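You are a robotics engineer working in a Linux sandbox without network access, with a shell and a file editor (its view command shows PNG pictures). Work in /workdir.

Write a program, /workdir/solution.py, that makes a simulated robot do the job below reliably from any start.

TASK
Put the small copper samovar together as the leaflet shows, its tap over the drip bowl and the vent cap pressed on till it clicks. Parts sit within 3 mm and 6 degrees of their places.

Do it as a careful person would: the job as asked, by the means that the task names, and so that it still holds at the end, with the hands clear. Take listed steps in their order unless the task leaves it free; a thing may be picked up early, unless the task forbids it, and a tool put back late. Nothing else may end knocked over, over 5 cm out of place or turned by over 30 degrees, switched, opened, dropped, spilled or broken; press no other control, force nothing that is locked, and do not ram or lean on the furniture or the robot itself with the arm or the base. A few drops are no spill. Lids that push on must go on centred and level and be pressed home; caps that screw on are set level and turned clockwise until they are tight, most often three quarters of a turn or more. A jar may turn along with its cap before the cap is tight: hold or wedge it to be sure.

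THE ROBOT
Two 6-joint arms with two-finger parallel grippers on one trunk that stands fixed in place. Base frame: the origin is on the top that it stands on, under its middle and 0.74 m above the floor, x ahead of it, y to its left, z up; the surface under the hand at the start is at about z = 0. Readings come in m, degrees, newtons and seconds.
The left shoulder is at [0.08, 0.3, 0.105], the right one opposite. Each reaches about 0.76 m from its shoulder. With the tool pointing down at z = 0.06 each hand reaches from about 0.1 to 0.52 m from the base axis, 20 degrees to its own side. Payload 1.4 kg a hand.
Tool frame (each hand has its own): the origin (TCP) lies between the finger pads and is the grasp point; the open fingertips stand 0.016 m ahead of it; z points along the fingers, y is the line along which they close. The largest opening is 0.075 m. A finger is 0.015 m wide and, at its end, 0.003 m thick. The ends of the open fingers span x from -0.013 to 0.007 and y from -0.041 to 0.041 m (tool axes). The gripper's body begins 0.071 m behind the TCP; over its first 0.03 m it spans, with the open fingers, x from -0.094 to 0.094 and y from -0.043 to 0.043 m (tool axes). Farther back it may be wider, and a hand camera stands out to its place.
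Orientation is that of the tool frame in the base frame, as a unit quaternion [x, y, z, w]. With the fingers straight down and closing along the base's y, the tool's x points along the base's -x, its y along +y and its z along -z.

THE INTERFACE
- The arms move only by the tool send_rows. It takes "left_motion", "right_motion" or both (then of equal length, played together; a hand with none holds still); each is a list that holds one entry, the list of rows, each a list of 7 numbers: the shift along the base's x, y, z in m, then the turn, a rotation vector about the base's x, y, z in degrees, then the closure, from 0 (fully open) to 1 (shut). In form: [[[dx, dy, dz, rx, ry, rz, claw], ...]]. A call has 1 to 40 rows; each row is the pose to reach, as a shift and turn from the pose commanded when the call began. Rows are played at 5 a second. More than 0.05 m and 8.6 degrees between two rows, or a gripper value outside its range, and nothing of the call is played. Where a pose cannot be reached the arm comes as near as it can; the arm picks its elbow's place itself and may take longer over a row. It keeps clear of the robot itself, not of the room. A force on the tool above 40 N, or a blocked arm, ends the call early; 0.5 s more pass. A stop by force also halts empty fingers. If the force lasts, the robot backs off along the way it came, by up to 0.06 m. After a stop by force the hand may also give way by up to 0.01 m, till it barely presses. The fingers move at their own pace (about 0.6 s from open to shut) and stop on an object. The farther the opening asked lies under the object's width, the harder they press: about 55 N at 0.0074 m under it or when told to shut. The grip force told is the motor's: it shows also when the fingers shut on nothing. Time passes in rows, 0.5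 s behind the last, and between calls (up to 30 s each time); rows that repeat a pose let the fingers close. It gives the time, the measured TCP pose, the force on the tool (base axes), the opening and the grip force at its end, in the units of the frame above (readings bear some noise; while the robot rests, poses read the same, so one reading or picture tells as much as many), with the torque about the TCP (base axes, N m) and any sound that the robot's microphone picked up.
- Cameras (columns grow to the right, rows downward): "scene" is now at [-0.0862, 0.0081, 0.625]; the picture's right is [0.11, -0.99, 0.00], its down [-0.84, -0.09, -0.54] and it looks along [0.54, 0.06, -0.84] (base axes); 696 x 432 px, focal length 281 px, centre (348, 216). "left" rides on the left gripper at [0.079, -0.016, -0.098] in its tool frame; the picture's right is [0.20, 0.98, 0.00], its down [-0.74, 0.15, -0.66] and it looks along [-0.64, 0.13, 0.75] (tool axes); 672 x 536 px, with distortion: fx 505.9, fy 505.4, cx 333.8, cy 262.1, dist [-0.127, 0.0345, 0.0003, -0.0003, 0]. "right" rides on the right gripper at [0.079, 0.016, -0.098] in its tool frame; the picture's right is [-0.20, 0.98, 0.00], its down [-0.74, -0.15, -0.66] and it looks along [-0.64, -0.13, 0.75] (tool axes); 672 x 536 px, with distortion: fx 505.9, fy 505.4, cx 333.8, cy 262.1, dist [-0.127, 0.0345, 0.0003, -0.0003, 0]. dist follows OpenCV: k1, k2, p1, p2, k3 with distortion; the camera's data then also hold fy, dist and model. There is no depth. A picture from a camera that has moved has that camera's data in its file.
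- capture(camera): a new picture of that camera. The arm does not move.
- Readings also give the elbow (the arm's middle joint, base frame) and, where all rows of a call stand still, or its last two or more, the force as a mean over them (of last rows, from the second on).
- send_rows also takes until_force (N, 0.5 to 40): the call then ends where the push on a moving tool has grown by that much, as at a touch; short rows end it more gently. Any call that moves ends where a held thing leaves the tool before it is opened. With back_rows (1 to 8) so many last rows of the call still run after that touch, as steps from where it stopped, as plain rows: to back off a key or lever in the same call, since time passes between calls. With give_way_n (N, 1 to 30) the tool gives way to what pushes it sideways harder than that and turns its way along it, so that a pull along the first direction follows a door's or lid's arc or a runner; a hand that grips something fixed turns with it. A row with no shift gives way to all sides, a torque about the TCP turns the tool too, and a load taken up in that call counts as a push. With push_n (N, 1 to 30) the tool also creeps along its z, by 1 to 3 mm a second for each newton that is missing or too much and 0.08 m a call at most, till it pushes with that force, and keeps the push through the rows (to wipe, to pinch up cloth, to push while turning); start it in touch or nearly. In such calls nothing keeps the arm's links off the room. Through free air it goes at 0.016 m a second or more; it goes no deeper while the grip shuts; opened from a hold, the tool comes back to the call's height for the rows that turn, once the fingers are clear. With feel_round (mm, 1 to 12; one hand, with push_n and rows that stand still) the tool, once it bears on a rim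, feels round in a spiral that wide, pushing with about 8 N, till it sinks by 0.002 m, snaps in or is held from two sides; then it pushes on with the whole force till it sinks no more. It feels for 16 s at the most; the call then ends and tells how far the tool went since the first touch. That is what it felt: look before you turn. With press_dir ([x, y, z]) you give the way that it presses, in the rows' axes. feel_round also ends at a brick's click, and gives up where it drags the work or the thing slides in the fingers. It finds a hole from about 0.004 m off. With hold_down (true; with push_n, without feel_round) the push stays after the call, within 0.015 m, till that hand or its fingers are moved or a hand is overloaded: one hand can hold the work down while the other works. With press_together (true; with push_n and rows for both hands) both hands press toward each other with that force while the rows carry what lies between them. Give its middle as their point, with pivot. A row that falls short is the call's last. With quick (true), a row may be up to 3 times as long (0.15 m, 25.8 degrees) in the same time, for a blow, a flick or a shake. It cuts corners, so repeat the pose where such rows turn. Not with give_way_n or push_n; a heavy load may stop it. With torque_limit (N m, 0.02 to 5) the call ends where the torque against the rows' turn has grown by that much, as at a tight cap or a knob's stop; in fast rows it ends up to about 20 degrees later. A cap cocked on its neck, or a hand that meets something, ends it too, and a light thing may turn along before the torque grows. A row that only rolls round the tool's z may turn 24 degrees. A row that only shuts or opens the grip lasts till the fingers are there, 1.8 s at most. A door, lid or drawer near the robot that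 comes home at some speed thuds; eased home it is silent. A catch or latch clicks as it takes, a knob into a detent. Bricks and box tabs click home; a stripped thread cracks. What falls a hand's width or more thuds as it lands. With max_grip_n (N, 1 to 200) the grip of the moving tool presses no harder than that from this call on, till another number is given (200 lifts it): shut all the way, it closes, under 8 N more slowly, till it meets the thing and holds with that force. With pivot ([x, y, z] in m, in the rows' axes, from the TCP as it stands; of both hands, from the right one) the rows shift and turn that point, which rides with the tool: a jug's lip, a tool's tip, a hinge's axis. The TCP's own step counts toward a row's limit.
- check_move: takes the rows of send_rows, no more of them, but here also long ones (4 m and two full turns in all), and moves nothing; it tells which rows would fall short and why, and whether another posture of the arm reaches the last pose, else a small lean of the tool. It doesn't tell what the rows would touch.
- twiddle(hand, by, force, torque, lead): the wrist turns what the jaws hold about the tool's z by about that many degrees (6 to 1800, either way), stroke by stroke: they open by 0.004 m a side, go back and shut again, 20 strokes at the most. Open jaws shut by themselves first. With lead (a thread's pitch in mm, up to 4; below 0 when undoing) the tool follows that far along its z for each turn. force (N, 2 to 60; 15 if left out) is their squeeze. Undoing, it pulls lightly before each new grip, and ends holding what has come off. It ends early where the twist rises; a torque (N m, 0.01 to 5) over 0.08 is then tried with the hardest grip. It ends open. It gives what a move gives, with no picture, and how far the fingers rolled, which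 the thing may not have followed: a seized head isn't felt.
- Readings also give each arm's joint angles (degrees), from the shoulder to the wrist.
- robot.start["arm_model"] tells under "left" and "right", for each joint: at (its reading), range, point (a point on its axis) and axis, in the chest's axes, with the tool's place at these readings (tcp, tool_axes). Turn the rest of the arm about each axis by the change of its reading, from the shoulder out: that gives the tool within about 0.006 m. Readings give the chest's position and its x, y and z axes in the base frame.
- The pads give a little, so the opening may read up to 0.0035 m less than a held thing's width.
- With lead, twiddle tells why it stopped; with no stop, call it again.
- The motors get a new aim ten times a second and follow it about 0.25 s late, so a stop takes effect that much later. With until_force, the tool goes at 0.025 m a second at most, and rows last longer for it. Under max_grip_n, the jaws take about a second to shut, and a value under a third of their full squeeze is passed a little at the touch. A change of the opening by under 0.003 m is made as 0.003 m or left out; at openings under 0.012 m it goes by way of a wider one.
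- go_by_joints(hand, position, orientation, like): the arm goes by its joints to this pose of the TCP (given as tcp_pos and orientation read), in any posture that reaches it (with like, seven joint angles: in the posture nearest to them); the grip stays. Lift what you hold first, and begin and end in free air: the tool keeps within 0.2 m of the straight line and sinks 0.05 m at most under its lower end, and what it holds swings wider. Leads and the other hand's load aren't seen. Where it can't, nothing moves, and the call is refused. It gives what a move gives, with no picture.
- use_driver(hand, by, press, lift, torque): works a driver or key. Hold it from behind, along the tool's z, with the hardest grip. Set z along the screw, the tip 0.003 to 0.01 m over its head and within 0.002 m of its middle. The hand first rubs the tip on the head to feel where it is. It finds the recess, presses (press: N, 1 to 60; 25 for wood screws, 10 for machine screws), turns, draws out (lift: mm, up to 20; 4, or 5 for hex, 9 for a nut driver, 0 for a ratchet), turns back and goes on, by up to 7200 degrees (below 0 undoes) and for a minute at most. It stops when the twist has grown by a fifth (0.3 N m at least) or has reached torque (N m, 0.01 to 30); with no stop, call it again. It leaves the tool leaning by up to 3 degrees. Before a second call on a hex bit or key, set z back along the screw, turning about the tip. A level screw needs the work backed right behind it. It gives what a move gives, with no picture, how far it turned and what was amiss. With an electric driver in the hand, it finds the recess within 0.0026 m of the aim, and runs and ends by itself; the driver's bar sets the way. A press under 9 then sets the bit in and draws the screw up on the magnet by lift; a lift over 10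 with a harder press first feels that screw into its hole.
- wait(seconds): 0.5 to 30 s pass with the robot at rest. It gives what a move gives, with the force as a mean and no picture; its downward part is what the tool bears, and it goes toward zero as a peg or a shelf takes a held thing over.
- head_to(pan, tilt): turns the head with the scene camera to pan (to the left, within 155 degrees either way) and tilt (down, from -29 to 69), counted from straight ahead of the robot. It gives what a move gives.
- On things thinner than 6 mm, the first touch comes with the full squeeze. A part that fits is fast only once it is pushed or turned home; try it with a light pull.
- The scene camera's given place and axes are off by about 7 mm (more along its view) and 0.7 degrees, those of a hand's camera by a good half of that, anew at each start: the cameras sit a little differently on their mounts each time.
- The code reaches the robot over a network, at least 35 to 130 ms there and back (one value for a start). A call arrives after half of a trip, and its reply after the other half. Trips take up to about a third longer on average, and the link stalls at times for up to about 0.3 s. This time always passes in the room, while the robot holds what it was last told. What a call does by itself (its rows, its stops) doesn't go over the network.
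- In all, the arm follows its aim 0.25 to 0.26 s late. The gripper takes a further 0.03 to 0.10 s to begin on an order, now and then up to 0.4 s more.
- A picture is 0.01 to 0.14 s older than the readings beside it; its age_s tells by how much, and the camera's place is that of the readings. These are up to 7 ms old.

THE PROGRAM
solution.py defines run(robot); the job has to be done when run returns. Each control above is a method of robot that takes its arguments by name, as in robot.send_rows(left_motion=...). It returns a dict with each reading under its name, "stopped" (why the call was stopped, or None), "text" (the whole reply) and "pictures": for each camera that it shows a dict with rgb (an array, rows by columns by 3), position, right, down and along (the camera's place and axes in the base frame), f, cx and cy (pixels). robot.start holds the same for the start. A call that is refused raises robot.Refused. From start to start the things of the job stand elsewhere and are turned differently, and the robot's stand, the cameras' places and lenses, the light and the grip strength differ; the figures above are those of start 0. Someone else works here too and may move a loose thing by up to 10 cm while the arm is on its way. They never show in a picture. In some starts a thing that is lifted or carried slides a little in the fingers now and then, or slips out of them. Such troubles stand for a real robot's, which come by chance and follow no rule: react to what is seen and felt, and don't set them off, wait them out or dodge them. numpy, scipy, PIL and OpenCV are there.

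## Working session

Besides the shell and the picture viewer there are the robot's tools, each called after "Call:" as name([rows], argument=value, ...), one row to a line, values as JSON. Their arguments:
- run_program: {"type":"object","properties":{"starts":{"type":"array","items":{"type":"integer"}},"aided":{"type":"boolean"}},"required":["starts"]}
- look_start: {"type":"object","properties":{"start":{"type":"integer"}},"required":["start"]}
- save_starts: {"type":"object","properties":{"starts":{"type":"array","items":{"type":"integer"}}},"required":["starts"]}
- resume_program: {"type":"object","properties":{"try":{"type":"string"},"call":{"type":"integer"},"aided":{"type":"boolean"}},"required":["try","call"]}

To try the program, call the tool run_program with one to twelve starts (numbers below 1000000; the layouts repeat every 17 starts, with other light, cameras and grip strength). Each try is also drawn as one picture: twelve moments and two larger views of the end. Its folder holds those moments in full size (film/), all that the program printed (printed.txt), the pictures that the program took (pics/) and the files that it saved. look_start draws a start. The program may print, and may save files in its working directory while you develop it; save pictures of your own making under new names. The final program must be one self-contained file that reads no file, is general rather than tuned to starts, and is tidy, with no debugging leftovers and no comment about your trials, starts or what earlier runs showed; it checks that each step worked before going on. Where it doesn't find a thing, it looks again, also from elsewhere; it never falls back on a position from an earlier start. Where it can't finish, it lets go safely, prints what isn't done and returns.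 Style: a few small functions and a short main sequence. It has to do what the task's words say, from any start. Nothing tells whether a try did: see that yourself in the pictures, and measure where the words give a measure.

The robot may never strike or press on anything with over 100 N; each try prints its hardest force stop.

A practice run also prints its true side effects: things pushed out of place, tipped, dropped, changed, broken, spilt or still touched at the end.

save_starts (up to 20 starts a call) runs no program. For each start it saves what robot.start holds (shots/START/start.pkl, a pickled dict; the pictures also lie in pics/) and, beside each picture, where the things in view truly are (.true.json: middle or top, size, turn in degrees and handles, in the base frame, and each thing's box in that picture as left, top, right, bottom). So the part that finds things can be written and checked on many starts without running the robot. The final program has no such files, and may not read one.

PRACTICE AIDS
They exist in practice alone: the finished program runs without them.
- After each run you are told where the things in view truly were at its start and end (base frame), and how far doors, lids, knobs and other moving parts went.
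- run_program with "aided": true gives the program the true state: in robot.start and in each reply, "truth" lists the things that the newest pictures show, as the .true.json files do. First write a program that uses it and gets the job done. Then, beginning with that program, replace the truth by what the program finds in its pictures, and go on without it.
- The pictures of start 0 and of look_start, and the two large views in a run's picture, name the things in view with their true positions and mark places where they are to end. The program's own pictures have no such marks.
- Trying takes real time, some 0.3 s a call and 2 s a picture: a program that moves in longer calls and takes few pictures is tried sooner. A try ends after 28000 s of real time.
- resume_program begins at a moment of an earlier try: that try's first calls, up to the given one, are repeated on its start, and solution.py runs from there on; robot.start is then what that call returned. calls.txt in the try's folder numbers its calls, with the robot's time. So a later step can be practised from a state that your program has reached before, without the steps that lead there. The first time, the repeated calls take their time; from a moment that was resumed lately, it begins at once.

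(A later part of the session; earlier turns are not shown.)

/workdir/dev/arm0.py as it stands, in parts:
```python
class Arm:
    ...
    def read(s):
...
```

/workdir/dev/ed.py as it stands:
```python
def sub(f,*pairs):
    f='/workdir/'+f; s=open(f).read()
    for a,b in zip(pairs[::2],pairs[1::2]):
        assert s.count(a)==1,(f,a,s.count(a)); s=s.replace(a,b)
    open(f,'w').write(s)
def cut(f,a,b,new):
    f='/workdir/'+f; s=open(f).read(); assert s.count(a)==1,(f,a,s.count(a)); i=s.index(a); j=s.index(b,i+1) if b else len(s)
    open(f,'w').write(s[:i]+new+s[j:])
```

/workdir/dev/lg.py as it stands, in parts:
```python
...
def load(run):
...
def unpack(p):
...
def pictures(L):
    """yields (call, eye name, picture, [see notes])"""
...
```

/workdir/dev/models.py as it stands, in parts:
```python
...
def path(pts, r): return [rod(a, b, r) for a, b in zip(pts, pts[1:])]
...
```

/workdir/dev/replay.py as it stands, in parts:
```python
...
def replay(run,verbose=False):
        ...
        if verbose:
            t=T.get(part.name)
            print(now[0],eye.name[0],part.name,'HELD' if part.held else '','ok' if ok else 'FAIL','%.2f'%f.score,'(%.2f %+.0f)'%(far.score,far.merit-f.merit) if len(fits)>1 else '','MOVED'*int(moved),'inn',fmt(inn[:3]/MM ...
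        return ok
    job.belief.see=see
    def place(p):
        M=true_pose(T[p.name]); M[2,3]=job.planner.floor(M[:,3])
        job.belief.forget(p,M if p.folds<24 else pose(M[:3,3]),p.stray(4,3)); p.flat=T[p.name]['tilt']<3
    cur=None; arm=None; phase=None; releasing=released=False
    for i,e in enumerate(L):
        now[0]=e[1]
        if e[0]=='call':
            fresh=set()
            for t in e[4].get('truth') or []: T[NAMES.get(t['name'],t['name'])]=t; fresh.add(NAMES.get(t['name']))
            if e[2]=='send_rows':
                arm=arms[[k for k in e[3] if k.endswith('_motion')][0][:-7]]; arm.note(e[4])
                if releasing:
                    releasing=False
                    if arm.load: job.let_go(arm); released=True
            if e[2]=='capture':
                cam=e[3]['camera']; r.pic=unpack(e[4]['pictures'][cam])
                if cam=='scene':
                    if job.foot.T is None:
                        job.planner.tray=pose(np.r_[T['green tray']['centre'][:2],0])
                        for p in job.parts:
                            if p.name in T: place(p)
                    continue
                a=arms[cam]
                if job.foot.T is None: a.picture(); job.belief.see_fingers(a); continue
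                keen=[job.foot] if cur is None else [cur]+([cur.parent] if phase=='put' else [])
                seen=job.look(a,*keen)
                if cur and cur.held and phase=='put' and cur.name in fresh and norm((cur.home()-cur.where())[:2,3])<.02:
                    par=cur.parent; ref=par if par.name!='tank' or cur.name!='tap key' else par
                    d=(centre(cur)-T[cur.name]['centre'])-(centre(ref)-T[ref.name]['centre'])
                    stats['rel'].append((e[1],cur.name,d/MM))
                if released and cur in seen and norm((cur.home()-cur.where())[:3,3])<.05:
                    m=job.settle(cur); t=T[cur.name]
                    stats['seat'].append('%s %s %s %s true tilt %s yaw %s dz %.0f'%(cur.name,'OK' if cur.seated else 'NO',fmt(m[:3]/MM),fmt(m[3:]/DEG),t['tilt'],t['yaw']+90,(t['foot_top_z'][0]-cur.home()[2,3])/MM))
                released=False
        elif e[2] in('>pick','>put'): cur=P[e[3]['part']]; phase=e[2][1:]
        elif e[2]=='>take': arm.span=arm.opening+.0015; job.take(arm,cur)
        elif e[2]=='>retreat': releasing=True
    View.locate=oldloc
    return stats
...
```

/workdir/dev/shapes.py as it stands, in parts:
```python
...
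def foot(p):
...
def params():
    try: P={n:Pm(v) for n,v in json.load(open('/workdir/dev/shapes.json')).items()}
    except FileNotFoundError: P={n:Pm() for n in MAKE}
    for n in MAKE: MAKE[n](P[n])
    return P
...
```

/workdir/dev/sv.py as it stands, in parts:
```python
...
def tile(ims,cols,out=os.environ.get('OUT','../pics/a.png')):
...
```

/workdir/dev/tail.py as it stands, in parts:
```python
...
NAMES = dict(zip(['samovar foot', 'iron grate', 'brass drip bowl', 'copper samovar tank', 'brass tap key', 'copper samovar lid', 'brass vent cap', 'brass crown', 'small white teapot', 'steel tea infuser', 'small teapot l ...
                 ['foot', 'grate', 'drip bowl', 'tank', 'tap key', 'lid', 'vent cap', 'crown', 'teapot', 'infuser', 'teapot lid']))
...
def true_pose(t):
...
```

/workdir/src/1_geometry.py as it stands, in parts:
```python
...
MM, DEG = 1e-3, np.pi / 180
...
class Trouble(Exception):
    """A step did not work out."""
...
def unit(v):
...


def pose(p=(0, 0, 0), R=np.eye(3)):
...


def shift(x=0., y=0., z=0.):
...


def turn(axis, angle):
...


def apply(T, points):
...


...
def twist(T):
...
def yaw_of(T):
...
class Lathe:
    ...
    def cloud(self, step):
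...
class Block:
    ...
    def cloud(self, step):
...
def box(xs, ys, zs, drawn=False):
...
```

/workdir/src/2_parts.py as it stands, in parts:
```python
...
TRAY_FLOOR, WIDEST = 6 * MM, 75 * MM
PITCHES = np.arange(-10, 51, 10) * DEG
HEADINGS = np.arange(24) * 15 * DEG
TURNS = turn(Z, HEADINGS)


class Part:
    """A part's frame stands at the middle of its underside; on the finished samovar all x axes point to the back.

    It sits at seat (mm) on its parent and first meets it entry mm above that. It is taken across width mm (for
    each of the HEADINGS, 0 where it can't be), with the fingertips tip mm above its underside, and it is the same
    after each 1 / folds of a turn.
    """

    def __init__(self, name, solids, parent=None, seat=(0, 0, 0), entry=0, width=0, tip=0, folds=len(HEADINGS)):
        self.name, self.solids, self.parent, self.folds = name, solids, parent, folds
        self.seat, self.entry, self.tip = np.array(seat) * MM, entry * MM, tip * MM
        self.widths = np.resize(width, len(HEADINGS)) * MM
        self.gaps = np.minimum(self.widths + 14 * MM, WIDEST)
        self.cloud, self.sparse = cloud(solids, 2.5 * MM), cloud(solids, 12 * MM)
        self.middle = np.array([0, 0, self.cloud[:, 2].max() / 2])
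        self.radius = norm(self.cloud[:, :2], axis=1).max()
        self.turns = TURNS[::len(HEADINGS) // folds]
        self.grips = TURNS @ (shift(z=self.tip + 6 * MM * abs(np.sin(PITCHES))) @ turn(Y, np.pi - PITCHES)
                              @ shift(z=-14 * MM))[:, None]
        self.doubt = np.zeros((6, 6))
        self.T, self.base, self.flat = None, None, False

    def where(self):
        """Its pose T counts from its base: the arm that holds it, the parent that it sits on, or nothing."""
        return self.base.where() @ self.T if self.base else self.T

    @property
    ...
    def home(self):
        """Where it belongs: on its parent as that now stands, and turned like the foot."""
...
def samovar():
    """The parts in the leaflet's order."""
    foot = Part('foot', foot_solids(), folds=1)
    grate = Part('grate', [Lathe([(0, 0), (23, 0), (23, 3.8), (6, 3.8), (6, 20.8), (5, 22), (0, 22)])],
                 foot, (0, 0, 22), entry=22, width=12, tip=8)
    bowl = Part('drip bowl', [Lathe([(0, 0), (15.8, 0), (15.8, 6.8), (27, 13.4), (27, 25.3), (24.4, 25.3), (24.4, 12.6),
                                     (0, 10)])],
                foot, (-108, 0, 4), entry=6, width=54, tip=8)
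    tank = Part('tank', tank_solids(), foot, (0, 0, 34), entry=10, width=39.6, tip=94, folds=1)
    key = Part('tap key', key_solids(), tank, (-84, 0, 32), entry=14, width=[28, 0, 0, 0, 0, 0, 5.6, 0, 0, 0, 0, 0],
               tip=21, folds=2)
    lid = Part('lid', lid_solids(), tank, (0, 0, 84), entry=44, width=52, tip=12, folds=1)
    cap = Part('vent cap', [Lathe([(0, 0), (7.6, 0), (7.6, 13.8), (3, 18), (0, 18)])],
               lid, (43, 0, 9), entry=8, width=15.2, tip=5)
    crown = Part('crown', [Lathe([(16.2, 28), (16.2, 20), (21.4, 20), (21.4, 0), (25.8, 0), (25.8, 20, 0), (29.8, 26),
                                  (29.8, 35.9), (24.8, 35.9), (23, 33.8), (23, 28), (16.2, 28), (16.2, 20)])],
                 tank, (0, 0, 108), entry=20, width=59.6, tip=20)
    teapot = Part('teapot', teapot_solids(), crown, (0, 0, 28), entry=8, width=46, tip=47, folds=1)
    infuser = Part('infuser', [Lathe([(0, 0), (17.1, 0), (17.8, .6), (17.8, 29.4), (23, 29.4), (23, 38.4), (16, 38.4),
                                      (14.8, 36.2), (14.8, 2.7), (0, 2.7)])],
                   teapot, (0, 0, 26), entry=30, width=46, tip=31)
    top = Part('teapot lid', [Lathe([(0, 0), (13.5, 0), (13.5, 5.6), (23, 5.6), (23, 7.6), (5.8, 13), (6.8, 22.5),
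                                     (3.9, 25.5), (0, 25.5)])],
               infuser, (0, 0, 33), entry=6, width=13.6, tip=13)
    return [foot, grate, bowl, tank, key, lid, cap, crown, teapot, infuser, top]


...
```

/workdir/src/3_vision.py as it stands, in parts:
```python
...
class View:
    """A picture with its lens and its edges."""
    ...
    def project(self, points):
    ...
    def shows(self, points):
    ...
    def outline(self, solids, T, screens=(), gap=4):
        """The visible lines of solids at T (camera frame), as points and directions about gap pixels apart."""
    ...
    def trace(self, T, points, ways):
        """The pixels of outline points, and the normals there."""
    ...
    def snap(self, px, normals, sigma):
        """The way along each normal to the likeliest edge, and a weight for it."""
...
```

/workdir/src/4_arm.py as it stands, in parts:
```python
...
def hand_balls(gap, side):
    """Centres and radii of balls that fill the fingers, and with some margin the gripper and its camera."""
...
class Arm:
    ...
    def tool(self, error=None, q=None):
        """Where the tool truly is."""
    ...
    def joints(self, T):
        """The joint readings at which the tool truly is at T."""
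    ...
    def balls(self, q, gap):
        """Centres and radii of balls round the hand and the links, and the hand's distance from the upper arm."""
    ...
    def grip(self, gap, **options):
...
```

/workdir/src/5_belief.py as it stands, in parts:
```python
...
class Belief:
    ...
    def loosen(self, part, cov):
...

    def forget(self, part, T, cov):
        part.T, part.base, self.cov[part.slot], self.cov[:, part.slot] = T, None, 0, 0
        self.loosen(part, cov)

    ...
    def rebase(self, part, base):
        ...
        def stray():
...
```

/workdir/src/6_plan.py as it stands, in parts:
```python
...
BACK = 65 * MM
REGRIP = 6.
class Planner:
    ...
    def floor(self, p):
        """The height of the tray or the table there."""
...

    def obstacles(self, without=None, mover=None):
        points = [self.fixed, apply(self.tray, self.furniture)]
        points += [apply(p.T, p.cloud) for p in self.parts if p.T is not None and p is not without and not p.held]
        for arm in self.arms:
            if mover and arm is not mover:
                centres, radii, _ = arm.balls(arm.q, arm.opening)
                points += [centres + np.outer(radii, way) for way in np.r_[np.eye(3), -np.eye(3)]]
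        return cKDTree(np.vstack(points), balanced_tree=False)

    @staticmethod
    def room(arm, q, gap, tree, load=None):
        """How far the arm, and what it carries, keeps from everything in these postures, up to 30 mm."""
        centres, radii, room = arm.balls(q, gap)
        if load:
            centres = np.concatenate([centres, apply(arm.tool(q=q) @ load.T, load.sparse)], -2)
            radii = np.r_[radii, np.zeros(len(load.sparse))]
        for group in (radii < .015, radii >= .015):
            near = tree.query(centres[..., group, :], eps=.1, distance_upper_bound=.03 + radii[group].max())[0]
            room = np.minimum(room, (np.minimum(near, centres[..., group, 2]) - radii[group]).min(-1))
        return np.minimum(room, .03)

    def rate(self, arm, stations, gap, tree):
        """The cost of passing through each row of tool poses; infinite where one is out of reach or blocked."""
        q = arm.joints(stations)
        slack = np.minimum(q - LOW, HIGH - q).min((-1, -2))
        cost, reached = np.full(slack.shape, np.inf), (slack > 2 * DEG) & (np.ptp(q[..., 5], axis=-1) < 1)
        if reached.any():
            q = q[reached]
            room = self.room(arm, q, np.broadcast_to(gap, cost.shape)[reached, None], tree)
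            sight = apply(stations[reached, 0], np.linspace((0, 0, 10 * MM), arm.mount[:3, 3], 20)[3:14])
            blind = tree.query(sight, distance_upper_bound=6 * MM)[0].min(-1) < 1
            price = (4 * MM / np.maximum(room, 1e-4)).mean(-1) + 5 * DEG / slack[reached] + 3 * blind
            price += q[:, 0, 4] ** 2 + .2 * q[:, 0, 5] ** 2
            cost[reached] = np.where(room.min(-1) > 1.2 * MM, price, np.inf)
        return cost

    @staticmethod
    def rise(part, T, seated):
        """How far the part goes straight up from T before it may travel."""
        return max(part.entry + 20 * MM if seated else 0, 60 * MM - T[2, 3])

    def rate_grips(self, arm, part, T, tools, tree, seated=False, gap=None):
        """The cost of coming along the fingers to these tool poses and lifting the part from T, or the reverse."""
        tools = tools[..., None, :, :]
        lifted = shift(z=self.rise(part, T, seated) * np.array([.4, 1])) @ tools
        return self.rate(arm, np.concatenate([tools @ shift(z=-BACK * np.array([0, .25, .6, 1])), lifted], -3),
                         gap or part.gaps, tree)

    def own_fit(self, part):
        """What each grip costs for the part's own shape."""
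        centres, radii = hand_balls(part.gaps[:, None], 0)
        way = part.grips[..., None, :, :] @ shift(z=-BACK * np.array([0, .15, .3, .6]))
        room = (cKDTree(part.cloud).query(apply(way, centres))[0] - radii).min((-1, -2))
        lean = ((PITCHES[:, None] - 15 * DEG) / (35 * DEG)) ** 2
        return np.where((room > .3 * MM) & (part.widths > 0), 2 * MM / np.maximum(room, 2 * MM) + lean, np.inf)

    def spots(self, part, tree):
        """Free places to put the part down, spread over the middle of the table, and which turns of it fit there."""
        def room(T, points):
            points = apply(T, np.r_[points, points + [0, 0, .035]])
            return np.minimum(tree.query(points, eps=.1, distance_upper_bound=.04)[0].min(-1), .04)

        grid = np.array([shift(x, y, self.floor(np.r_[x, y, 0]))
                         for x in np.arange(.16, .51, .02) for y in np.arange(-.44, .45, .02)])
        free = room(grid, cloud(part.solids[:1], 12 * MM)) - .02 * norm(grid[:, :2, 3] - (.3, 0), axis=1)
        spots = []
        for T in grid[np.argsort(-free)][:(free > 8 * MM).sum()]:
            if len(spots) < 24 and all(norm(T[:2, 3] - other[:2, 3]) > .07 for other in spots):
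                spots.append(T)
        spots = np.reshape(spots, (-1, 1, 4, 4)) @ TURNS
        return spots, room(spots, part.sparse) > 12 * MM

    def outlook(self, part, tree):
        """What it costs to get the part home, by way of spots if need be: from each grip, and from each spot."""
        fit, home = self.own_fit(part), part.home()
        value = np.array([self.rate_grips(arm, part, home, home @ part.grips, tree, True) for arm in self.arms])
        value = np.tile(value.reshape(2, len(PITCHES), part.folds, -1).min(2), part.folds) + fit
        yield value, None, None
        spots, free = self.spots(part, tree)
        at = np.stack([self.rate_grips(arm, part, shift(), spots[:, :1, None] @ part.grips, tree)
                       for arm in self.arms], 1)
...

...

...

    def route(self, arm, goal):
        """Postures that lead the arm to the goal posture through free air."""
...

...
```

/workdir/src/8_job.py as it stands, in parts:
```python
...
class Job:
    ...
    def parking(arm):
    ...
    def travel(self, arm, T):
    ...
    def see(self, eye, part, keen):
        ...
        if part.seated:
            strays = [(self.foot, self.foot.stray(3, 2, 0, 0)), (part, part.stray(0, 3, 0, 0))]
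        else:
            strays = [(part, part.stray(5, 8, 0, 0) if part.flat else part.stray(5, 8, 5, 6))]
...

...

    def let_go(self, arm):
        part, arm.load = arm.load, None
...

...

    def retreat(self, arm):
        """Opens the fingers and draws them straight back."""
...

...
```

View /tmp/m.png

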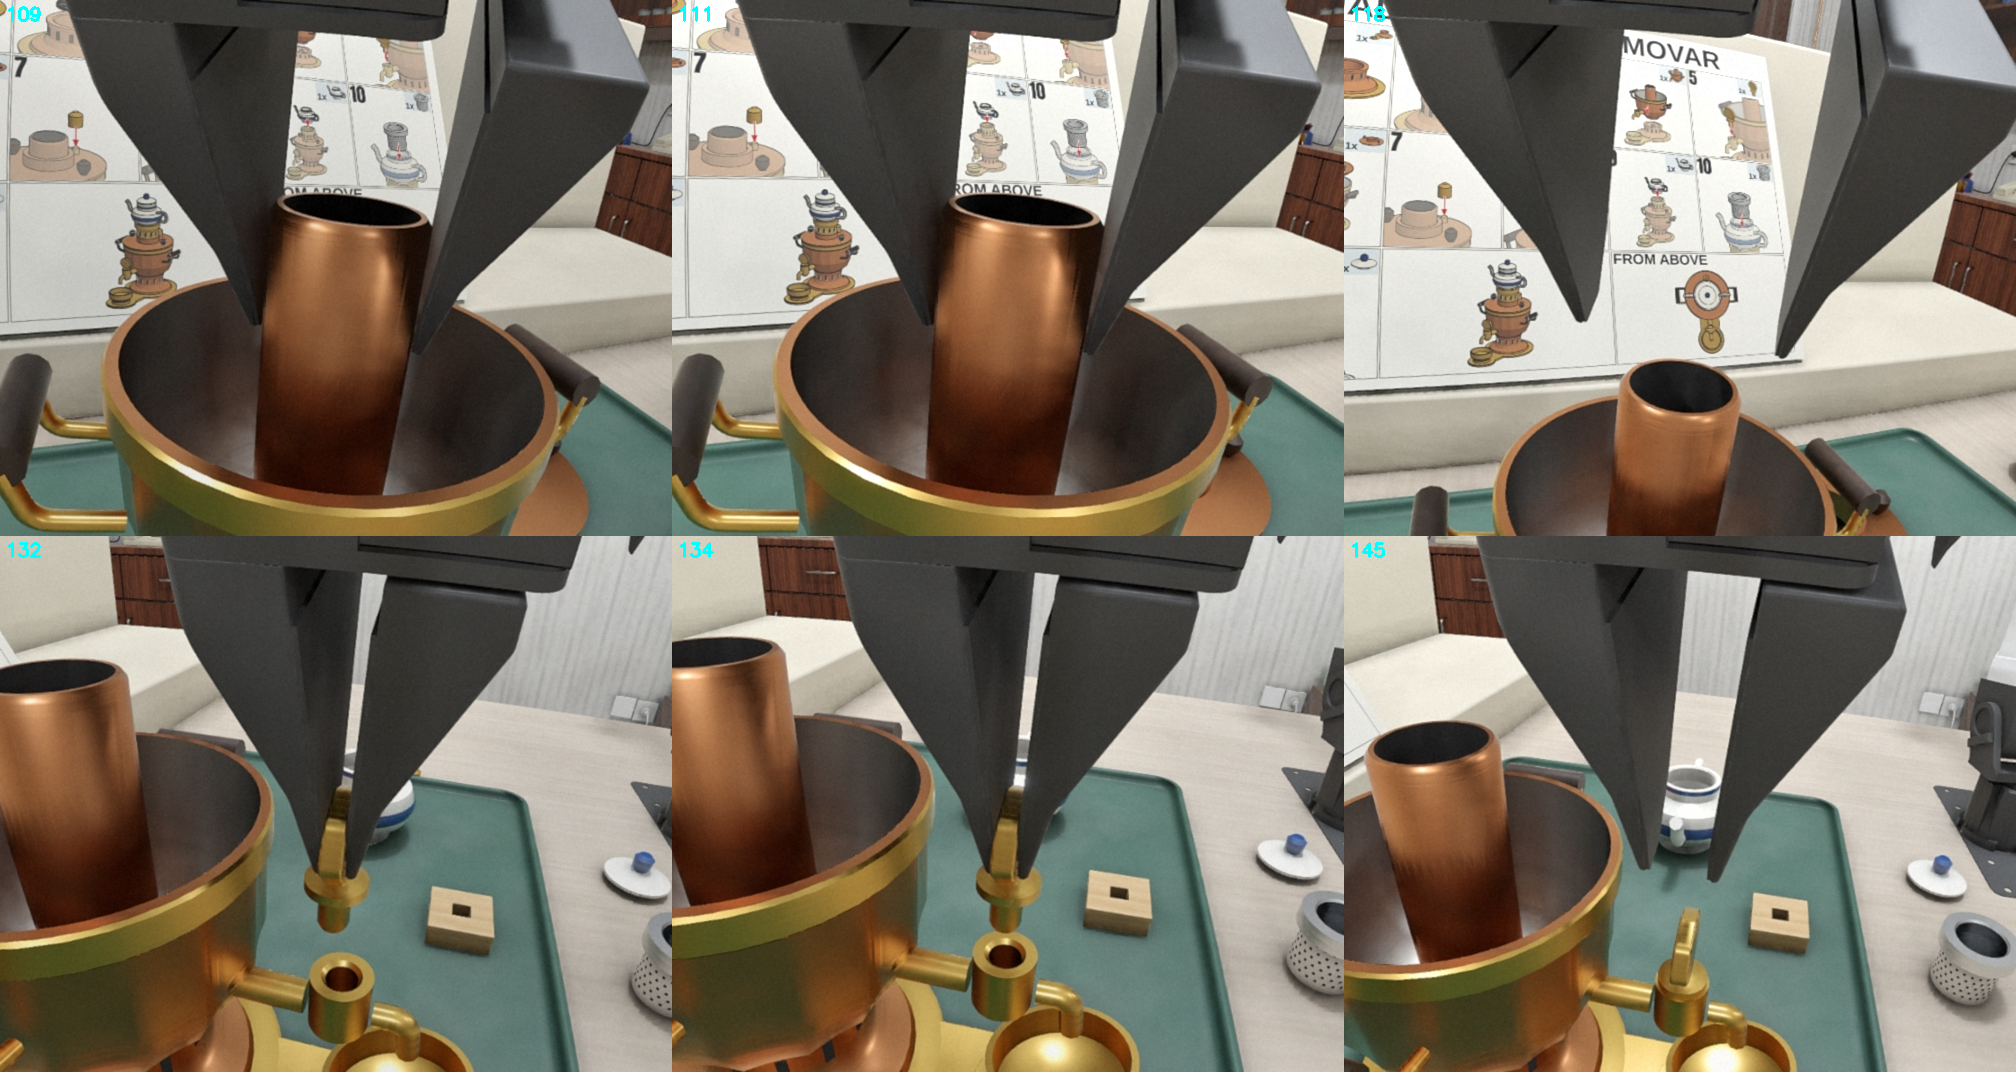

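```bash
cd /workdir/dev; cat > /tmp/e4.py <<'EOF'
import sys; sys.path.insert(0,'/workdir/dev')
from ed import *
cut('src/8_job.py','    def let_go(self, arm):','    def retreat(','''    def let_go(self, arm, home):
        """A part that is let go at home counts as seated, until a picture tells otherwise."""
        part, arm.load = arm.load, None
        self.belief.rebase(part, part.parent if home else None)
        if home:
            self.belief.forget(part, pose(part.seat) @ turn(Z, yaw_of(part.T)), part.stray(.6, 2, .3, .3), part.parent)
            self.belief.loosen(self.foot, self.foot.stray(.5, .2, 0, 0))
        else:
            self.belief.loosen(part, part.stray(1.5, 2, 2, 2))

    def misfit(self, part):
        """How far a seated part is off its place, as a share of what may pass."""
        miss = min((twist(inv(part.home() @ other) @ part.where()) for other in part.turns), key=lambda m: abs(m[5]))
        return max(norm(miss[:3]) / (2.5 * MM), norm(miss[3:5]) / (3 * DEG),
                   abs(miss[5]) / (4 * DEG) * (part.folds < len(HEADINGS)))

''')
sub('src/8_job.py','''            strays = [(self.foot, self.foot.stray(3, 2, 0, 0)), (part, part.stray(0, 3, 0, 0))]
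''','''            strays = [(self.foot, self.foot.stray(3, 2, 0, 0))]
            strays.append((part, part.stray(0, 3, 0, 0) if part.flat else part.stray(3, 6, 4, 5)))
''')
sub('src/5_belief.py','''    def forget(self, part, T, cov):
        part.T, part.base, self.cov[part.slot], self.cov[:, part.slot] = T, None, 0, 0''','''    def forget(self, part, T, cov, base=None):
        part.T, part.base, self.cov[part.slot], self.cov[:, part.slot] = T, base, 0, 0''')
sub('dev/replay.py','''                if releasing:
                    releasing=False
                    if arm.load: job.let_go(arm); released=True
''','')
sub('dev/replay.py','''        elif e[2]=='>retreat': releasing=True''','''        elif e[2]=='>retreat' and arm.load: job.let_go(arm,norm((cur.home()-cur.where())[:3,3])<.012); released=True''')
cut('dev/replay.py',"                if released and cur in seen","                released=False\n",'''                if released and cur.seated:
                    m=job.misfit(cur); t=T[cur.name]; cur.flat=m<1
                    stats['seat'].append('%s %s %.1f est yaw %.0f true tilt %s yaw %s dz %.0f'%(cur.name,'seen' if cur in seen else 'UNSEEN',m,yaw_of(cur.where())/DEG,t['tilt'],t['yaw']+90,(t['foot_top_z'][0]-cur.home()[2,3])/MM))
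                    if m>1 or cur not in seen and t['tilt']>3: job.belief.rebase(cur,None)
''')
EOF
python3 /tmp/e4.py; export OMP_NUM_THREADS=1; (python3 replay.py 010_start6,012_start4 s v > o1 2>&1 &) ; python3 replay.py 012_start8,012_start7,012_start1 s v > o2 2>&1; grep -hE "^(==|  )" o1 o2
```

```text
== 010_start6 moved [(13, 'foot', ''), (145, 'tank', ''), (161, 'lid', 'H'), (248, 'tank', '')] fail [(95, 'drip bowl', ''), (109, 'foot', ''), (111, 'foot', ''), (118, 'foot', ''), (196, 'lid', ''), (198, 'lid', ''), (204, 'lid', ''), (230, 'vent cap', ''), (286, 'crown', '')] nis median 1.9 p95 12.9 score 0.65
  rel grate[1.4 -0.3 -0.5] bowl[0.6 -0.6 -1.0] tank[0.7 0.5 0.5] key[-1.7 0.2 -0.1] lid[-0.6 -0.3 0.6] cap[-0.4 -0.3 0.5] crown[-0.8 -0.4 0.2] teapot[0.1 0.8 0.4] infuser[-0.5 -0.5 -0.1] lid[0.4 0.2 0.4]
  grate seen 0.4 est yaw -60 true tilt 0 yaw 140.0 dz -0
  drip bowl UNSEEN 0.0 est yaw -91 true tilt 13 yaw -63.0 dz -3
  tank seen 0.2 est yaw -1 true tilt 0 yaw 0.0 dz -0
  tap key seen 0.2 est yaw -0 true tilt 0 yaw 0.0 dz -0
  lid seen 0.5 est yaw 1 true tilt 0 yaw 1.0 dz 0
  vent cap UNSEEN 0.1 est yaw -59 true tilt 0 yaw 147.0 dz 3
  crown seen 0.2 est yaw 61 true tilt 0 yaw 10.0 dz 0
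  teapot seen 15.8 est yaw 62 true tilt 0 yaw 62.0 dz 0
  infuser seen 0.6 est yaw 31 true tilt 0 yaw -29.0 dz 0
  teapot lid seen 0.1 est yaw 30 true tilt 0 yaw -75.0 dz 0
== 012_start4 moved [(13, 'foot', ''), (251, 'tank', ''), (262, 'tank', ''), (347, 'teapot', '')] fail [(114, 'foot', ''), (116, 'foot', ''), (126, 'foot', ''), (276, 'crown', ''), (278, 'crown', ''), (288, 'crown', ''), (316, 'crown', '')] nis median 1.4 p95 11.8 score 0.64
  rel grate[1.6 -0.8 -1.2] bowl[0.7 0.1 -0.5] tank[0.2 1.0 0.4] key[-1.0 0.0 -0.3] lid[-1.3 0.9 0.9] cap[-0.9 0.1 0.7] crown[-1.5 -0.3 -0.8] teapot[0.6 1.0 0.5] infuser[1.4 0.2 -0.4] lid[-0.8 -1.5 0.9]
  grate seen 0.1 est yaw -15 true tilt 0 yaw 145.0 dz 0
  drip bowl seen 0.2 est yaw -30 true tilt 0 yaw 191.0 dz 1
  tank seen 0.3 est yaw 0 true tilt 0 yaw 0.0 dz -0
  tap key seen 0.6 est yaw 2 true tilt 0 yaw 2.0 dz -0
  lid seen 0.2 est yaw -1 true tilt 0 yaw -1.0 dz 0
  crown seen 0.1 est yaw 30 true tilt 0 yaw 105.0 dz -0
  teapot seen 0.3 est yaw -0 true tilt 0 yaw 0.0 dz 0
  infuser seen 0.3 est yaw -13 true tilt 0 yaw 182.0 dz -0
  teapot lid seen 0.1 est yaw 30 true tilt 0 yaw 216.0 dz -0
== 012_start8 moved [(107, 'drip bowl', ''), (113, 'drip bowl', '')] fail [(160, 'foot', ''), (162, 'foot', ''), (171, 'foot', ''), (207, 'tank', ''), (207, 'tap key', ''), (223, 'tank', ''), (225, 'tank', ''), (231, 'tank', ''), (231, 'lid', ''), (250, 'lid', ''), (252, 'lid', '')] nis median 1.7 p95 17.3 score 0.67
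  rel grate[1.3 -0.7 -0.1] bowl[-0.5 0.0 0.2] tank[1.0 2.0 0.7] key[-1.0 -2.2 0.4] lid[-8.1 -2.7 -2.3] cap[-4.8 1.8 -3.5]
  grate seen 0.3 est yaw 28 true tilt 0 yaw 235.0 dz -0
  drip bowl seen 3.4 est yaw -78 true tilt 13 yaw 79.0 dz -4
  tank seen 0.4 est yaw -2 true tilt 0 yaw -2.0 dz -0
  tap key UNSEEN 0.0 est yaw 0 true tilt 17 yaw 0.0 dz -21
== 012_start7 moved [(31, 'foot', ''), (141, 'tank', ''), (143, 'tank', ''), (156, 'tank', ''), (312, 'infuser', '')] fail [(96, 'drip bowl', ''), (110, 'foot', ''), (112, 'foot', ''), (123, 'foot', ''), (182, 'tank', ''), (182, 'lid', ''), (196, 'lid', ''), (198, 'lid', ''), (222, 'lid', ''), (259, 'crown', '')] nis median 1.8 p95 19.1 score 0.64
  rel grate[0.8 -0.3 -1.0] bowl[0.3 0.3 -0.0] tank[2.1 1.3 1.1] key[-1.1 0.6 -0.9] lid[-0.1 0.5 1.0] cap[-1.2 3.6 -5.3]
  grate seen 0.2 est yaw -17 true tilt 0 yaw -11.0 dz -0
  drip bowl UNSEEN 0.1 est yaw -106 true tilt 10 yaw 42.0 dz -1
  tank seen 0.1 est yaw 0 true tilt 0 yaw 0.0 dz -0
  tap key seen 1.8 est yaw -174 true tilt 0 yaw 187.0 dz -0
== 012_start1 moved [(197, 'lid', 'H'), (199, 'tank', '')] fail [(114, 'foot', ''), (116, 'foot', ''), (124, 'foot', ''), (138, 'foot', ''), (140, 'foot', ''), (148, 'foot', ''), (231, 'lid', ''), (239, 'lid', '')] nis median 2.0 p95 18.4 score 0.65
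  rel grate[0.8 -0.7 -1.1] bowl[0.3 -0.1 -0.6] tank[1.2 0.9 1.9] key[-1.4 -0.1 -0.4] lid[-0.3 0.5 -0.3] cap[0.1 0.1 0.7]
  grate seen 0.3 est yaw -2 true tilt 0 yaw 158.0 dz 0
  drip bowl seen 0.2 est yaw -61 true tilt 0 yaw 166.0 dz 1
  tank seen 0.4 est yaw 2 true tilt 0 yaw 2.0 dz 0
  tap key seen 1.0 est yaw -176 true tilt 0 yaw 184.0 dz -0
  lid seen 0.4 est yaw 1 true tilt 0 yaw 1.0 dz -0
```

```bash
cd /workdir/dev; cat > /tmp/e5.py <<'EOF'
import sys; sys.path.insert(0,'/workdir/dev')
from ed import *
cut('src/2_parts.py','PITCHES = ','    def where(self):','''HEADINGS = np.arange(24) * 15 * DEG
TURNS = turn(Z, HEADINGS)


class Part:
    """A part's frame stands at the middle of its underside; on the finished samovar all x axes point to the back.

    It sits at seat on its parent and first meets it entry above that. It is taken across width (for each of the
    HEADINGS, 0 where it can't be), with the fingertips at one of the heights in tips, and it is the same after each
    1 / folds of a turn.
    """

    def __init__(self, name, solids, parent=None, seat=(0, 0, 0), entry=0, width=0, tips=(0,), folds=len(HEADINGS)):
        self.name, self.solids, self.parent, self.folds = name, solids, parent, folds
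        self.seat, self.entry = np.array(seat) * MM, entry * MM
        self.widths = np.resize(width, len(HEADINGS)) * MM
        self.gaps = np.minimum(self.widths + 13 * MM, WIDEST)
        self.cloud, self.sparse = cloud(solids, 2.5 * MM), cloud(solids, 12 * MM)
        self.middle = np.array([0, 0, self.cloud[:, 2].max() / 2])
        self.radius = norm(self.cloud[:, :2], axis=1).max()
        self.turns = TURNS[::len(HEADINGS) // folds]
        pitch, tip = (grid.ravel() for grid in np.meshgrid(np.arange(-30, 81, 10) * DEG, np.array(tips) * MM))
        side = abs(np.sin(pitch)) * MM
        grips = shift(z=tip + side * (6 + 4 * np.cos(pitch))) @ turn(Y, np.pi - pitch) @ shift(z=4 * side - 14 * MM)
        self.grips = TURNS @ grips[:, None]
        self.awkward = ((pitch - 15 * DEG) / (35 * DEG)) ** 2 + (tip > tip[0])
        self.doubt = np.zeros((6, 6))
        self.T, self.base, self.flat = None, None, False

''')
s=open('/workdir/src/2_parts.py').read()
for a,b in [('width=12, tip=8','width=12, tips=(8, 13)'),('width=54, tip=8','width=54, tips=(10, 15)'),('tip=94','tips=(94, 106)'),('tip=21','tips=(21, 28)'),('width=52, tip=12','width=52, tips=(12,)'),
            ('tip=5)','tips=(4, 7))'),('tip=20','tips=(20, 25)'),('tip=47','tips=(46.5,)'),('tip=31','tips=(30.5,)'),('tip=13','tips=(13,)')]:
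    assert s.count(a)==1,a; s=s.replace(a,b)
open('/workdir/src/2_parts.py','w').write(s)
cut('src/6_plan.py','    def obstacles(','    @staticmethod\n    def room','''    def obstacles(self, without=None, mover=None, later=False):
        """All that stands about; if later, also the parts that will have been put on before the one left out."""
        points = [self.fixed, apply(self.tray, self.furniture)]
        points += [apply(p.where(), p.cloud) for p in self.parts if p.T is not None and p is not without and not p.held]
        if later:
            points += [apply(p.home(), p.cloud) for p in self.parts[:self.parts.index(without)] if not p.seated]
        for arm in self.arms:
            if mover and arm is not mover:
                centres, radii, _ = arm.balls(arm.q, arm.opening)
                points += [centres + np.outer(radii, way) for way in unit(np.array([*np.ndindex(3, 3, 3)]) - 1.)]
                points += [apply(arm.load.where(), arm.load.cloud)] if arm.load not in (None, without) else []
        return cKDTree(np.vstack(points), balanced_tree=False)

''')
cut('src/6_plan.py','    @staticmethod\n    def rise','    def route(','''    @staticmethod
    def rise(part, T):
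        """How far the part goes straight up from T before it may travel."""
        near_home = norm((T - part.home())[:2, 3]) < 15 * MM
        return max(part.entry + 20 * MM if near_home else 0, 60 * MM - T[2, 3], 25 * MM)

    def rate_grips(self, arm, tools, rise, gap, tree):
        """The cost of coming along the fingers to these tool poses and lifting from there, or the reverse."""
        tools = tools[..., None, :, :]
        stations = [tools @ shift(z=-BACK * np.array([0, .25, .6, 1])), shift(z=rise * np.array([.4, 1])) @ tools]
        return self.rate(arm, np.concatenate(stations, -3), gap, tree)

    def rate_pose(self, part, T, tree):
        """The cost of each hand and grip for the part at T."""
        return np.array([self.rate_grips(arm, T @ part.grips, self.rise(part, T), part.gaps, tree) for arm in self.arms])

    @staticmethod
    def own_fit(part):
        """What each grip costs for the part's own shape."""
        centres, radii = hand_balls(part.gaps[:, None], 0)
        way = part.grips[..., None, :, :] @ shift(z=-BACK * np.array([0, .15, .3, .6]))
        room = (cKDTree(part.cloud).query(apply(way, centres), distance_upper_bound=.05)[0] - radii).min((-1, -2))
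        cost = 2 * MM / np.clip(room, 2 * MM, 1) + part.awkward[:, None] + 2 * (part.widths > part.widths[6])
        return np.where((room > .3 * MM) & (part.widths > 0), cost, np.inf)

    def spots(self, part, tree):
        """Free places to put the part down, spread over the middle of the table, and which turns of it fit there."""
        def room(T, points):
            points = apply(T, np.r_[points, points + [0, 0, .035]])
            return np.minimum(tree.query(points, eps=.1, distance_upper_bound=.04)[0].min(-1), .04)

        grid = np.array([shift(x, y, self.floor(np.r_[x, y, 0]))
                         for x in np.arange(.16, .51, .02) for y in np.arange(-.44, .45, .02)])
        free = room(grid, cloud(part.solids[:1], 12 * MM)) - .02 * norm(grid[:, :2, 3] - (.3, 0), axis=1)
        spots = []
        for T in grid[np.argsort(-free)][:(free > 8 * MM).sum()]:
            if len(spots) < 20 and all(norm(T[:2, 3] - other[:2, 3]) > .07 for other in spots):
                spots.append(T)
        spots = np.reshape(spots, (-1, 1, 4, 4)) @ TURNS
        return spots, room(spots, part.sparse) > 12 * MM

    def straight_home(self, part, tree):
        """What it costs to take the part home with each hand and grip."""
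        cost = self.rate_pose(part, part.home(), tree)
        return np.tile(cost.reshape(2, len(part.grips), part.folds, -1).min(2), part.folds) + self.own_fit(part)

    def by_spots(self, part, tree):
        """What it costs to get the part home by way of spots: for each hand and grip, and from each of the spots."""
        fit, value, (spots, free) = self.own_fit(part), self.straight_home(part, tree), self.spots(part, tree)
        at = np.array([self.rate_pose(part, T, tree) for T in spots[:, 0]])
        at = np.stack([np.roll(at, -k, -1) for k in range(len(HEADINGS))], 1)
        at[~free] = np.inf
        for _ in range(2):
            rest = (at + value).min((2, 3, 4)) + REGRIP
            roundabout = (at + rest[..., None, None, None]).min((0, 1)) + fit
            value = np.minimum(value, roundabout)
        return roundabout, spots, np.where(free, np.minimum(rest, 1e3), np.inf)

    def shut_in(self, part):
        """Whether the part will be much harder to take once those before it have been put on."""
        now, later = ((self.rate_pose(part, part.T, self.obstacles(part, later=later)) + self.own_fit(part)).min()
                      for later in (False, True))
        return later > now + 2

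    def choose_grip(self, part, keep=None):
        """The hand and the grip (indices) with which to take the part; keep is favoured."""
        now, later = self.rate_pose(part, part.T, self.obstacles(part)), self.obstacles(part, later=True)
        if keep:
            now[keep] -= 1
        total = now + (self.straight_home(part, later) if self.is_due(part) else np.inf)
        if total.min() > REGRIP + 3:
            total = np.minimum(total, now + self.by_spots(part, later)[0])
        if np.isinf(total.min()):
            raise Trouble(f'no grip reaches the {part.name}')
        return np.unravel_index(total.argmin(), total.shape)

    def is_due(self, part):
        return all(other.seated for other in self.parts[:self.parts.index(part)])

    def choose_place(self, part):
        """Where to take the held part: home, as a turn from its seat, or else to a spot."""
        arm, tree, home = part.base, self.obstacles(part, later=True), part.home()
        gap = min(arm.span + 10 * MM, WIDEST)
        cost = self.rate_grips(arm, home @ part.turns @ inv(part.T), self.rise(part, home), gap, tree)
        if self.is_due(part) and np.isfinite(cost.min()):
            return part.turns[cost.argmin()], None
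        _, spots, rest = self.by_spots(part, tree)
        cost = self.rate_grips(arm, spots @ inv(part.T), 55 * MM, gap, tree) + rest
        if np.isinf(cost.min()):
            raise Trouble(f'there is no place to put the {part.name} down')
        return None, spots[np.unravel_index(cost.argmin(), cost.shape)]

''')
EOF
python3 /tmp/e5.py
cat > plansim.py <<'EOF'
from lg import *
import json,time
class R: pass
def make(s):
    r=R(); r.start=pickle.load(open(f'/workdir/shots/{s}/start.pkl','rb')); job=Job(r); TR={}
    for cam in ('left','right','scene'):
        for t in json.load(open(f'/workdir/shots/{s}/pics/000_{cam}.true.json'))['things']: TR[NAMES.get(t['name'],t['name'])]=t
    job.planner.tray=pose(np.r_[TR['green tray']['centre'][:2],0])
    for p in job.parts:
        if p.name in TR:
            T=true_pose(TR[p.name]); T[2,3]=job.planner.floor(T[:,3]); p.T=T if p.folds<24 else pose(T[:3,3])
    for a in job.arms: a.q=job.parking(a); a.reading=a.tool()
    return job
def seat(p): h=p.home(); p.base=p.parent; p.T=inv(p.parent.where())@h
def move(job,p):
    pl=job.planner
    c=pl.choose_grip(p); a=job.arms[c[0]]; g=p.grips[c[1:]]; a.gap=a.opening=p.gaps[c[2]]; a.span=p.widths[c[2]]
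    cost=pl.rate_pose(p,p.T,pl.obstacles(p))[c]
    for o in job.arms:
        if o is not a and abs(o.q-job.parking(o)).max()>.01: pl.route(o,job.parking(o)); o.q=job.parking(o)
    v1=len(pl.route(a,a.joints(p.T@g@shift(z=-BACK))))
    a.q=a.joints(shift(z=pl.rise(p,p.T))@p.T@g); p.T=inv(g); p.base=a; a.load=p; a.gap=a.opening=a.span
    h,sp=pl.choose_place(p); goal=sp if h is None else p.home()@h
    v2=len(pl.route(a,a.joints(shift(z=pl.rise(p,goal))@goal@g)))
    a.q=a.joints(goal@g@shift(z=-BACK)); p.T=goal; p.base=a.load=None; a.gap=a.opening=p.gaps[c[2]]
    if sp is None: seat(p)
    return '%s%d%s%s%s%s'%('LR'[c[0]],c[1]%12*10-30,'^'*(c[1]//12),'e'*int(a.span>p.widths[6]),'v'*(v1+v2-2),'(%.1f)'%cost if cost>2.5 else '')
if __name__=='__main__':
  for s in map(int,sys.argv[1].split(',')):
    job=make(s); pl=job.planner; out=[]; t0=time.time()
    for p in job.parts[1:]:
        if p.T is None: seat(p); out.append(p.name[:5]+':?'); continue
        txt=p.name.split()[-1]+':'
        try:
            if p.name=='tank':
                for o in job.parts[4:]:
                    if o.T is not None and pl.shut_in(o): out.append('[%s %s]'%(o.name,move(job,o)))
            for n in range(4):
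                txt+=move(job,p)
                if p.seated: break
        except Trouble as e:
            txt+=' FAIL(%s)'%e; seat(p)
            for a in job.arms: a.load=None; a.q=job.parking(a)
        out.append(txt)
    print(s,' '.join(out),'%.0fs'%(time.time()-t0),flush=True)
EOF
export OMP_NUM_THREADS=1; (python3 plansim.py 0,1,2,3,4,5,6,7,8 > o1 2>&1 &) ; python3 plansim.py 9,10,11,12,13,14,15,16 > o2 2>&1; sleep 20; cat o1 o2
```

```text
0 grate:L20 bowl:L0 tank:L-30vvv(2.5) key:R40evv lid:R40vvv cap:R30vvL30vvv crown:R40v teapot:R50vv infuser:L40v lid:L40vv 42s
1 grate:L20 bowl:L10v tank:L20vL30v key:R20v lid:R30vvvv cap:R30vv crown:R30vv teapot:R40v infuser:L40v lid:L40vvv 34s
2 grate:R30^v bowl:L20 tank:L30vv key:L30^v lid:R-30vv cap:R30vv crown:R30vv teapot:R20R40v infuser:R40vvv lid:L40vvvv 32s
3 grate:R20v bowl:R20 tank:R40 tap k:? lid:R30vvv cap:R30v crown:R30vvv teapot:R20vR40v infuser:R40vv lid:R40v(3.1) 22s
4 grate:L20v bowl:R20 tank:L30v key:R30vv lid:R30vvvv cap:L30vvvv crown:R30v teapot:R20R40v infuser:L40vv lid:R40v 26s
5 grate:L20vv bowl:L20 tank:L30vv key:R20v lid:R30vvvv cap:R30vvv crown:R30vv teapot:R20R40v infuser:R50vvv lid:L40vvv 29s
6 grate:L20 bowl:L20vvv tank:L30vv key:L20 lid:R30vv cap:R30v crown:R30vv teapot:R40v infuser:L40vv lid:L40vv 19s
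7 grate:L20v bowl:L20vvv tank:L40vvv key:R30vv lid:R30vvvv cap:R30 crown:R30vv teapot:L30vvvvL40v infuser:L40v lid:R40v 26s
8 grate:L20v bowl:L20vv tank:L30v key:R20 lid:R30vvv cap:L30vvvv crown:R30v teapot:R40v infuser:L40v lid:R40vv 20s
9 grate:L20 bowl:L20 [tap key R30] tank:L30v key:R20v lid:R30vvv cap:R30vv crown:R30v teapot:R40v infuser:R50vv lid:L40vvvv 36s
10 grate:R20v bowl:L10 [vent cap L20vv] tank:L30vv key:R30vv lid:R30vvv cap:L30v crown:R30v teapot:L40vvvv infuser:R50vvv lid:L40vv 44s
11 grate:L20 bowl:L20 [vent cap L30v] tank:L30v key:R30vv lid:R30vvv cap:L30vv crown:R30v teapot:R40v infuser:R50vvv lid:L40vv 42s
12 grate:L20v bowl:L10 tank:L30vv key:R30v lid:R20vvR40v cap:L20v crown:R40v teapot:L40vvv infuser:R50vvvL40vvvv lid:R50v 33s
13 grate:L20 bowl:L20 tank:L30vv key:R30v lid:R40vvv cap:L30vvv crown:R40v teapot:L50vvv infuser:R40vvL40vvv lid:L40v 32s
14 grate:L20v bowl:L20 tank:L20vL30v key:R30 lid:R20vvR40v cap:L40vv crown:R40v teapot:L40vvv infuser:L40v lid:R50v 39s
15 grate:L20 bowl:L20 tank:L20L30v key:R-30vvL20vv lid:R30L30vvvv cap: FAIL(no grip reaches the vent cap) crown:R40 teapot:L20vvvL40vv infuser:L40vvv lid:R50v 68s
16 grate:L20v drip :? [tap key R40v] tank:L30v key:R30v lid:R40vvv cap:R30^vL30vvv crown:R40v teapot:L40vvv infuser:L40vv lid:R50v 53s
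```

```bash
cd /workdir/dev; cat > furn.py <<'EOF'
from lg import *
from scipy.optimize import minimize
obs=[]
for run in ('012_start4','012_start1','010_start6','012_start7'):
    L=load(run); tray=None
    for e in L:
        if e[0]=='call':
            for t in e[4].get('truth') or []:
                if t['name']=='green tray': tray=t
    k=0
    for c,eye,p,notes in pictures(L):
        n=[n for n in notes if n['part']=='foot' and n['ok'] and n['fit'][0]>.55]
        if eye!='scene' and n and 20<c<200:
            Tf=n[-1]['fit'][1]@shift(-.02,0,-.006)
            v=View(unpack(p))
            if v.shows(apply(Tf,np.array([[-.12,-.11,.02]]))).all() and k<5: obs.append((v,Tf,run,c)); k+=1
print(len(obs))
def score(solids,sig=1.2):
    s=0
    for v,T,_,_ in obs:
        pts,ways=v.outline(solids,T,(),4)
        if len(pts)>10:
            px,nm=v.trace(T,pts,ways); s+=v.snap(px,nm,sig)[1].mean()
    return s/len(obs)
x=np.array([-120,-110,20,20,22.])
for sig in (5,3,1.5):
    r=minimize(lambda x:-score([box((x[0]-x[2],x[0]+x[2]),(x[1]-x[3],x[1]+x[3]),(6,x[4]),True)],sig),x,method='Nelder-Mead',options=dict(initial_simplex=np.r_[[x],x+2.5*np.eye(5)],maxfev=150)); x=r.x; print(np.round(x,1),r.fun)
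ims=[]
for v,T,run,c in obs[::3][:6]:
    im=v.rgb[...,::-1].astype(np.uint8).copy(); im=cv2.resize(im,None,fx=2,fy=2)
    sol=[box((x[0]-x[2],x[0]+x[2]),(x[1]-x[3],x[1]+x[3]),(6,x[4]),True)]+[box((a-4,a+4),(-310,310),(0,20),True) for a in(-161,161)]+[box((-165,165),(a-4,a+4),(0,20),True) for a in(-306,306)]
    pts,_=v.outline(sol,T,(),5)
    for u in v.project(apply(T,pts))*2+.5: cv2.circle(im,(int(u[0]),int(u[1])),1,(0,0,255),-1)
    c0=v.project(apply(T,np.array([[-.135,-.11,.02]])))[0]*2
    ims.append(cv2.getRectSubPix(im,(500,400),tuple(map(float,c0)))[::-1,::-1])
cv2.imwrite('/tmp/m.png',np.vstack([np.hstack(ims[:3]),np.hstack(ims[3:6])]))
EOF
OMP_NUM_THREADS=1 python3 furn.py
```

```text
19
[-117.4 -125.7   25.3   17.7   19.3] -0.6613385506116534
[-118.  -125.6   25.6   18.    19.8] -0.63518592716374
[-118.7 -125.6   26.4   17.9   19.8] -0.5863334619372192
```

View /tmp/m.png

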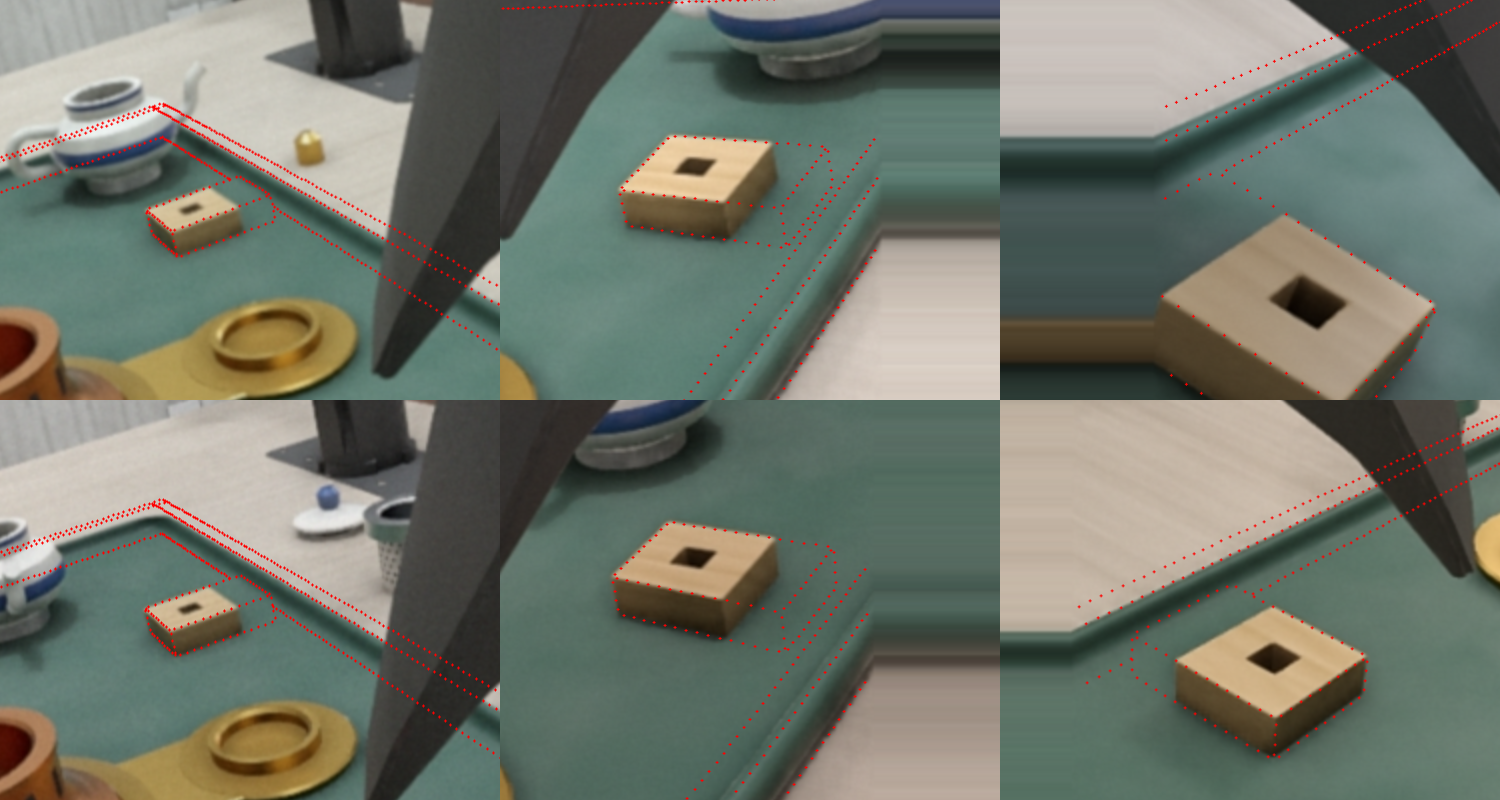

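```bash
cd /workdir/dev; python3 - <<'EOF'
s=open('furn.py').read()
a=s.index('x=np.array([-120'); b=s.index('ims=[]')
s=s[:a]+'''def rim(h,t,o=0): return [box((g*(165+o),g*(165-t)),(-300,300),(0,h),True) for g in(-1,1)]+[box((-155,155),(g*(310+o),g*(310-t)),(0,h),True) for g in(-1,1)]
for h in (9,10,11,12,13,14,16): print(h,[round(score(rim(h,t),1.5),2) for t in (3,4,5,6,8,10)])
x=[-110,-125.5,18,18,20]
'''+s[b:].replace("[box((a-4,a+4),(-310,310),(0,20),True) for a in(-161,161)]+[box((-165,165),(a-4,a+4),(0,20),True) for a in(-306,306)]","rim(13,6)")
exec(s)
EOF
```

```text
19
9 [np.float64(0.31), np.float64(0.29), np.float64(0.26), np.float64(0.27), np.float64(0.31), np.float64(0.31)]
10 [np.float64(0.36), np.float64(0.32), np.float64(0.27), np.float64(0.26), np.float64(0.29), np.float64(0.32)]
11 [np.float64(0.42), np.float64(0.38), np.float64(0.33), np.float64(0.28), np.float64(0.27), np.float64(0.3)]
12 [np.float64(0.44), np.float64(0.43), np.float64(0.39), np.float64(0.34), np.float64(0.29), np.float64(0.3)]
13 [np.float64(0.43), np.float64(0.43), np.float64(0.41), np.float64(0.37), np.float64(0.31), np.float64(0.3)]
14 [np.float64(0.39), np.float64(0.38), np.float64(0.37), np.float64(0.34), np.float64(0.28), np.float64(0.27)]
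16 [np.float64(0.31), np.float64(0.3), np.float64(0.29), np.float64(0.29), np.float64(0.27), np.float64(0.24)]
```

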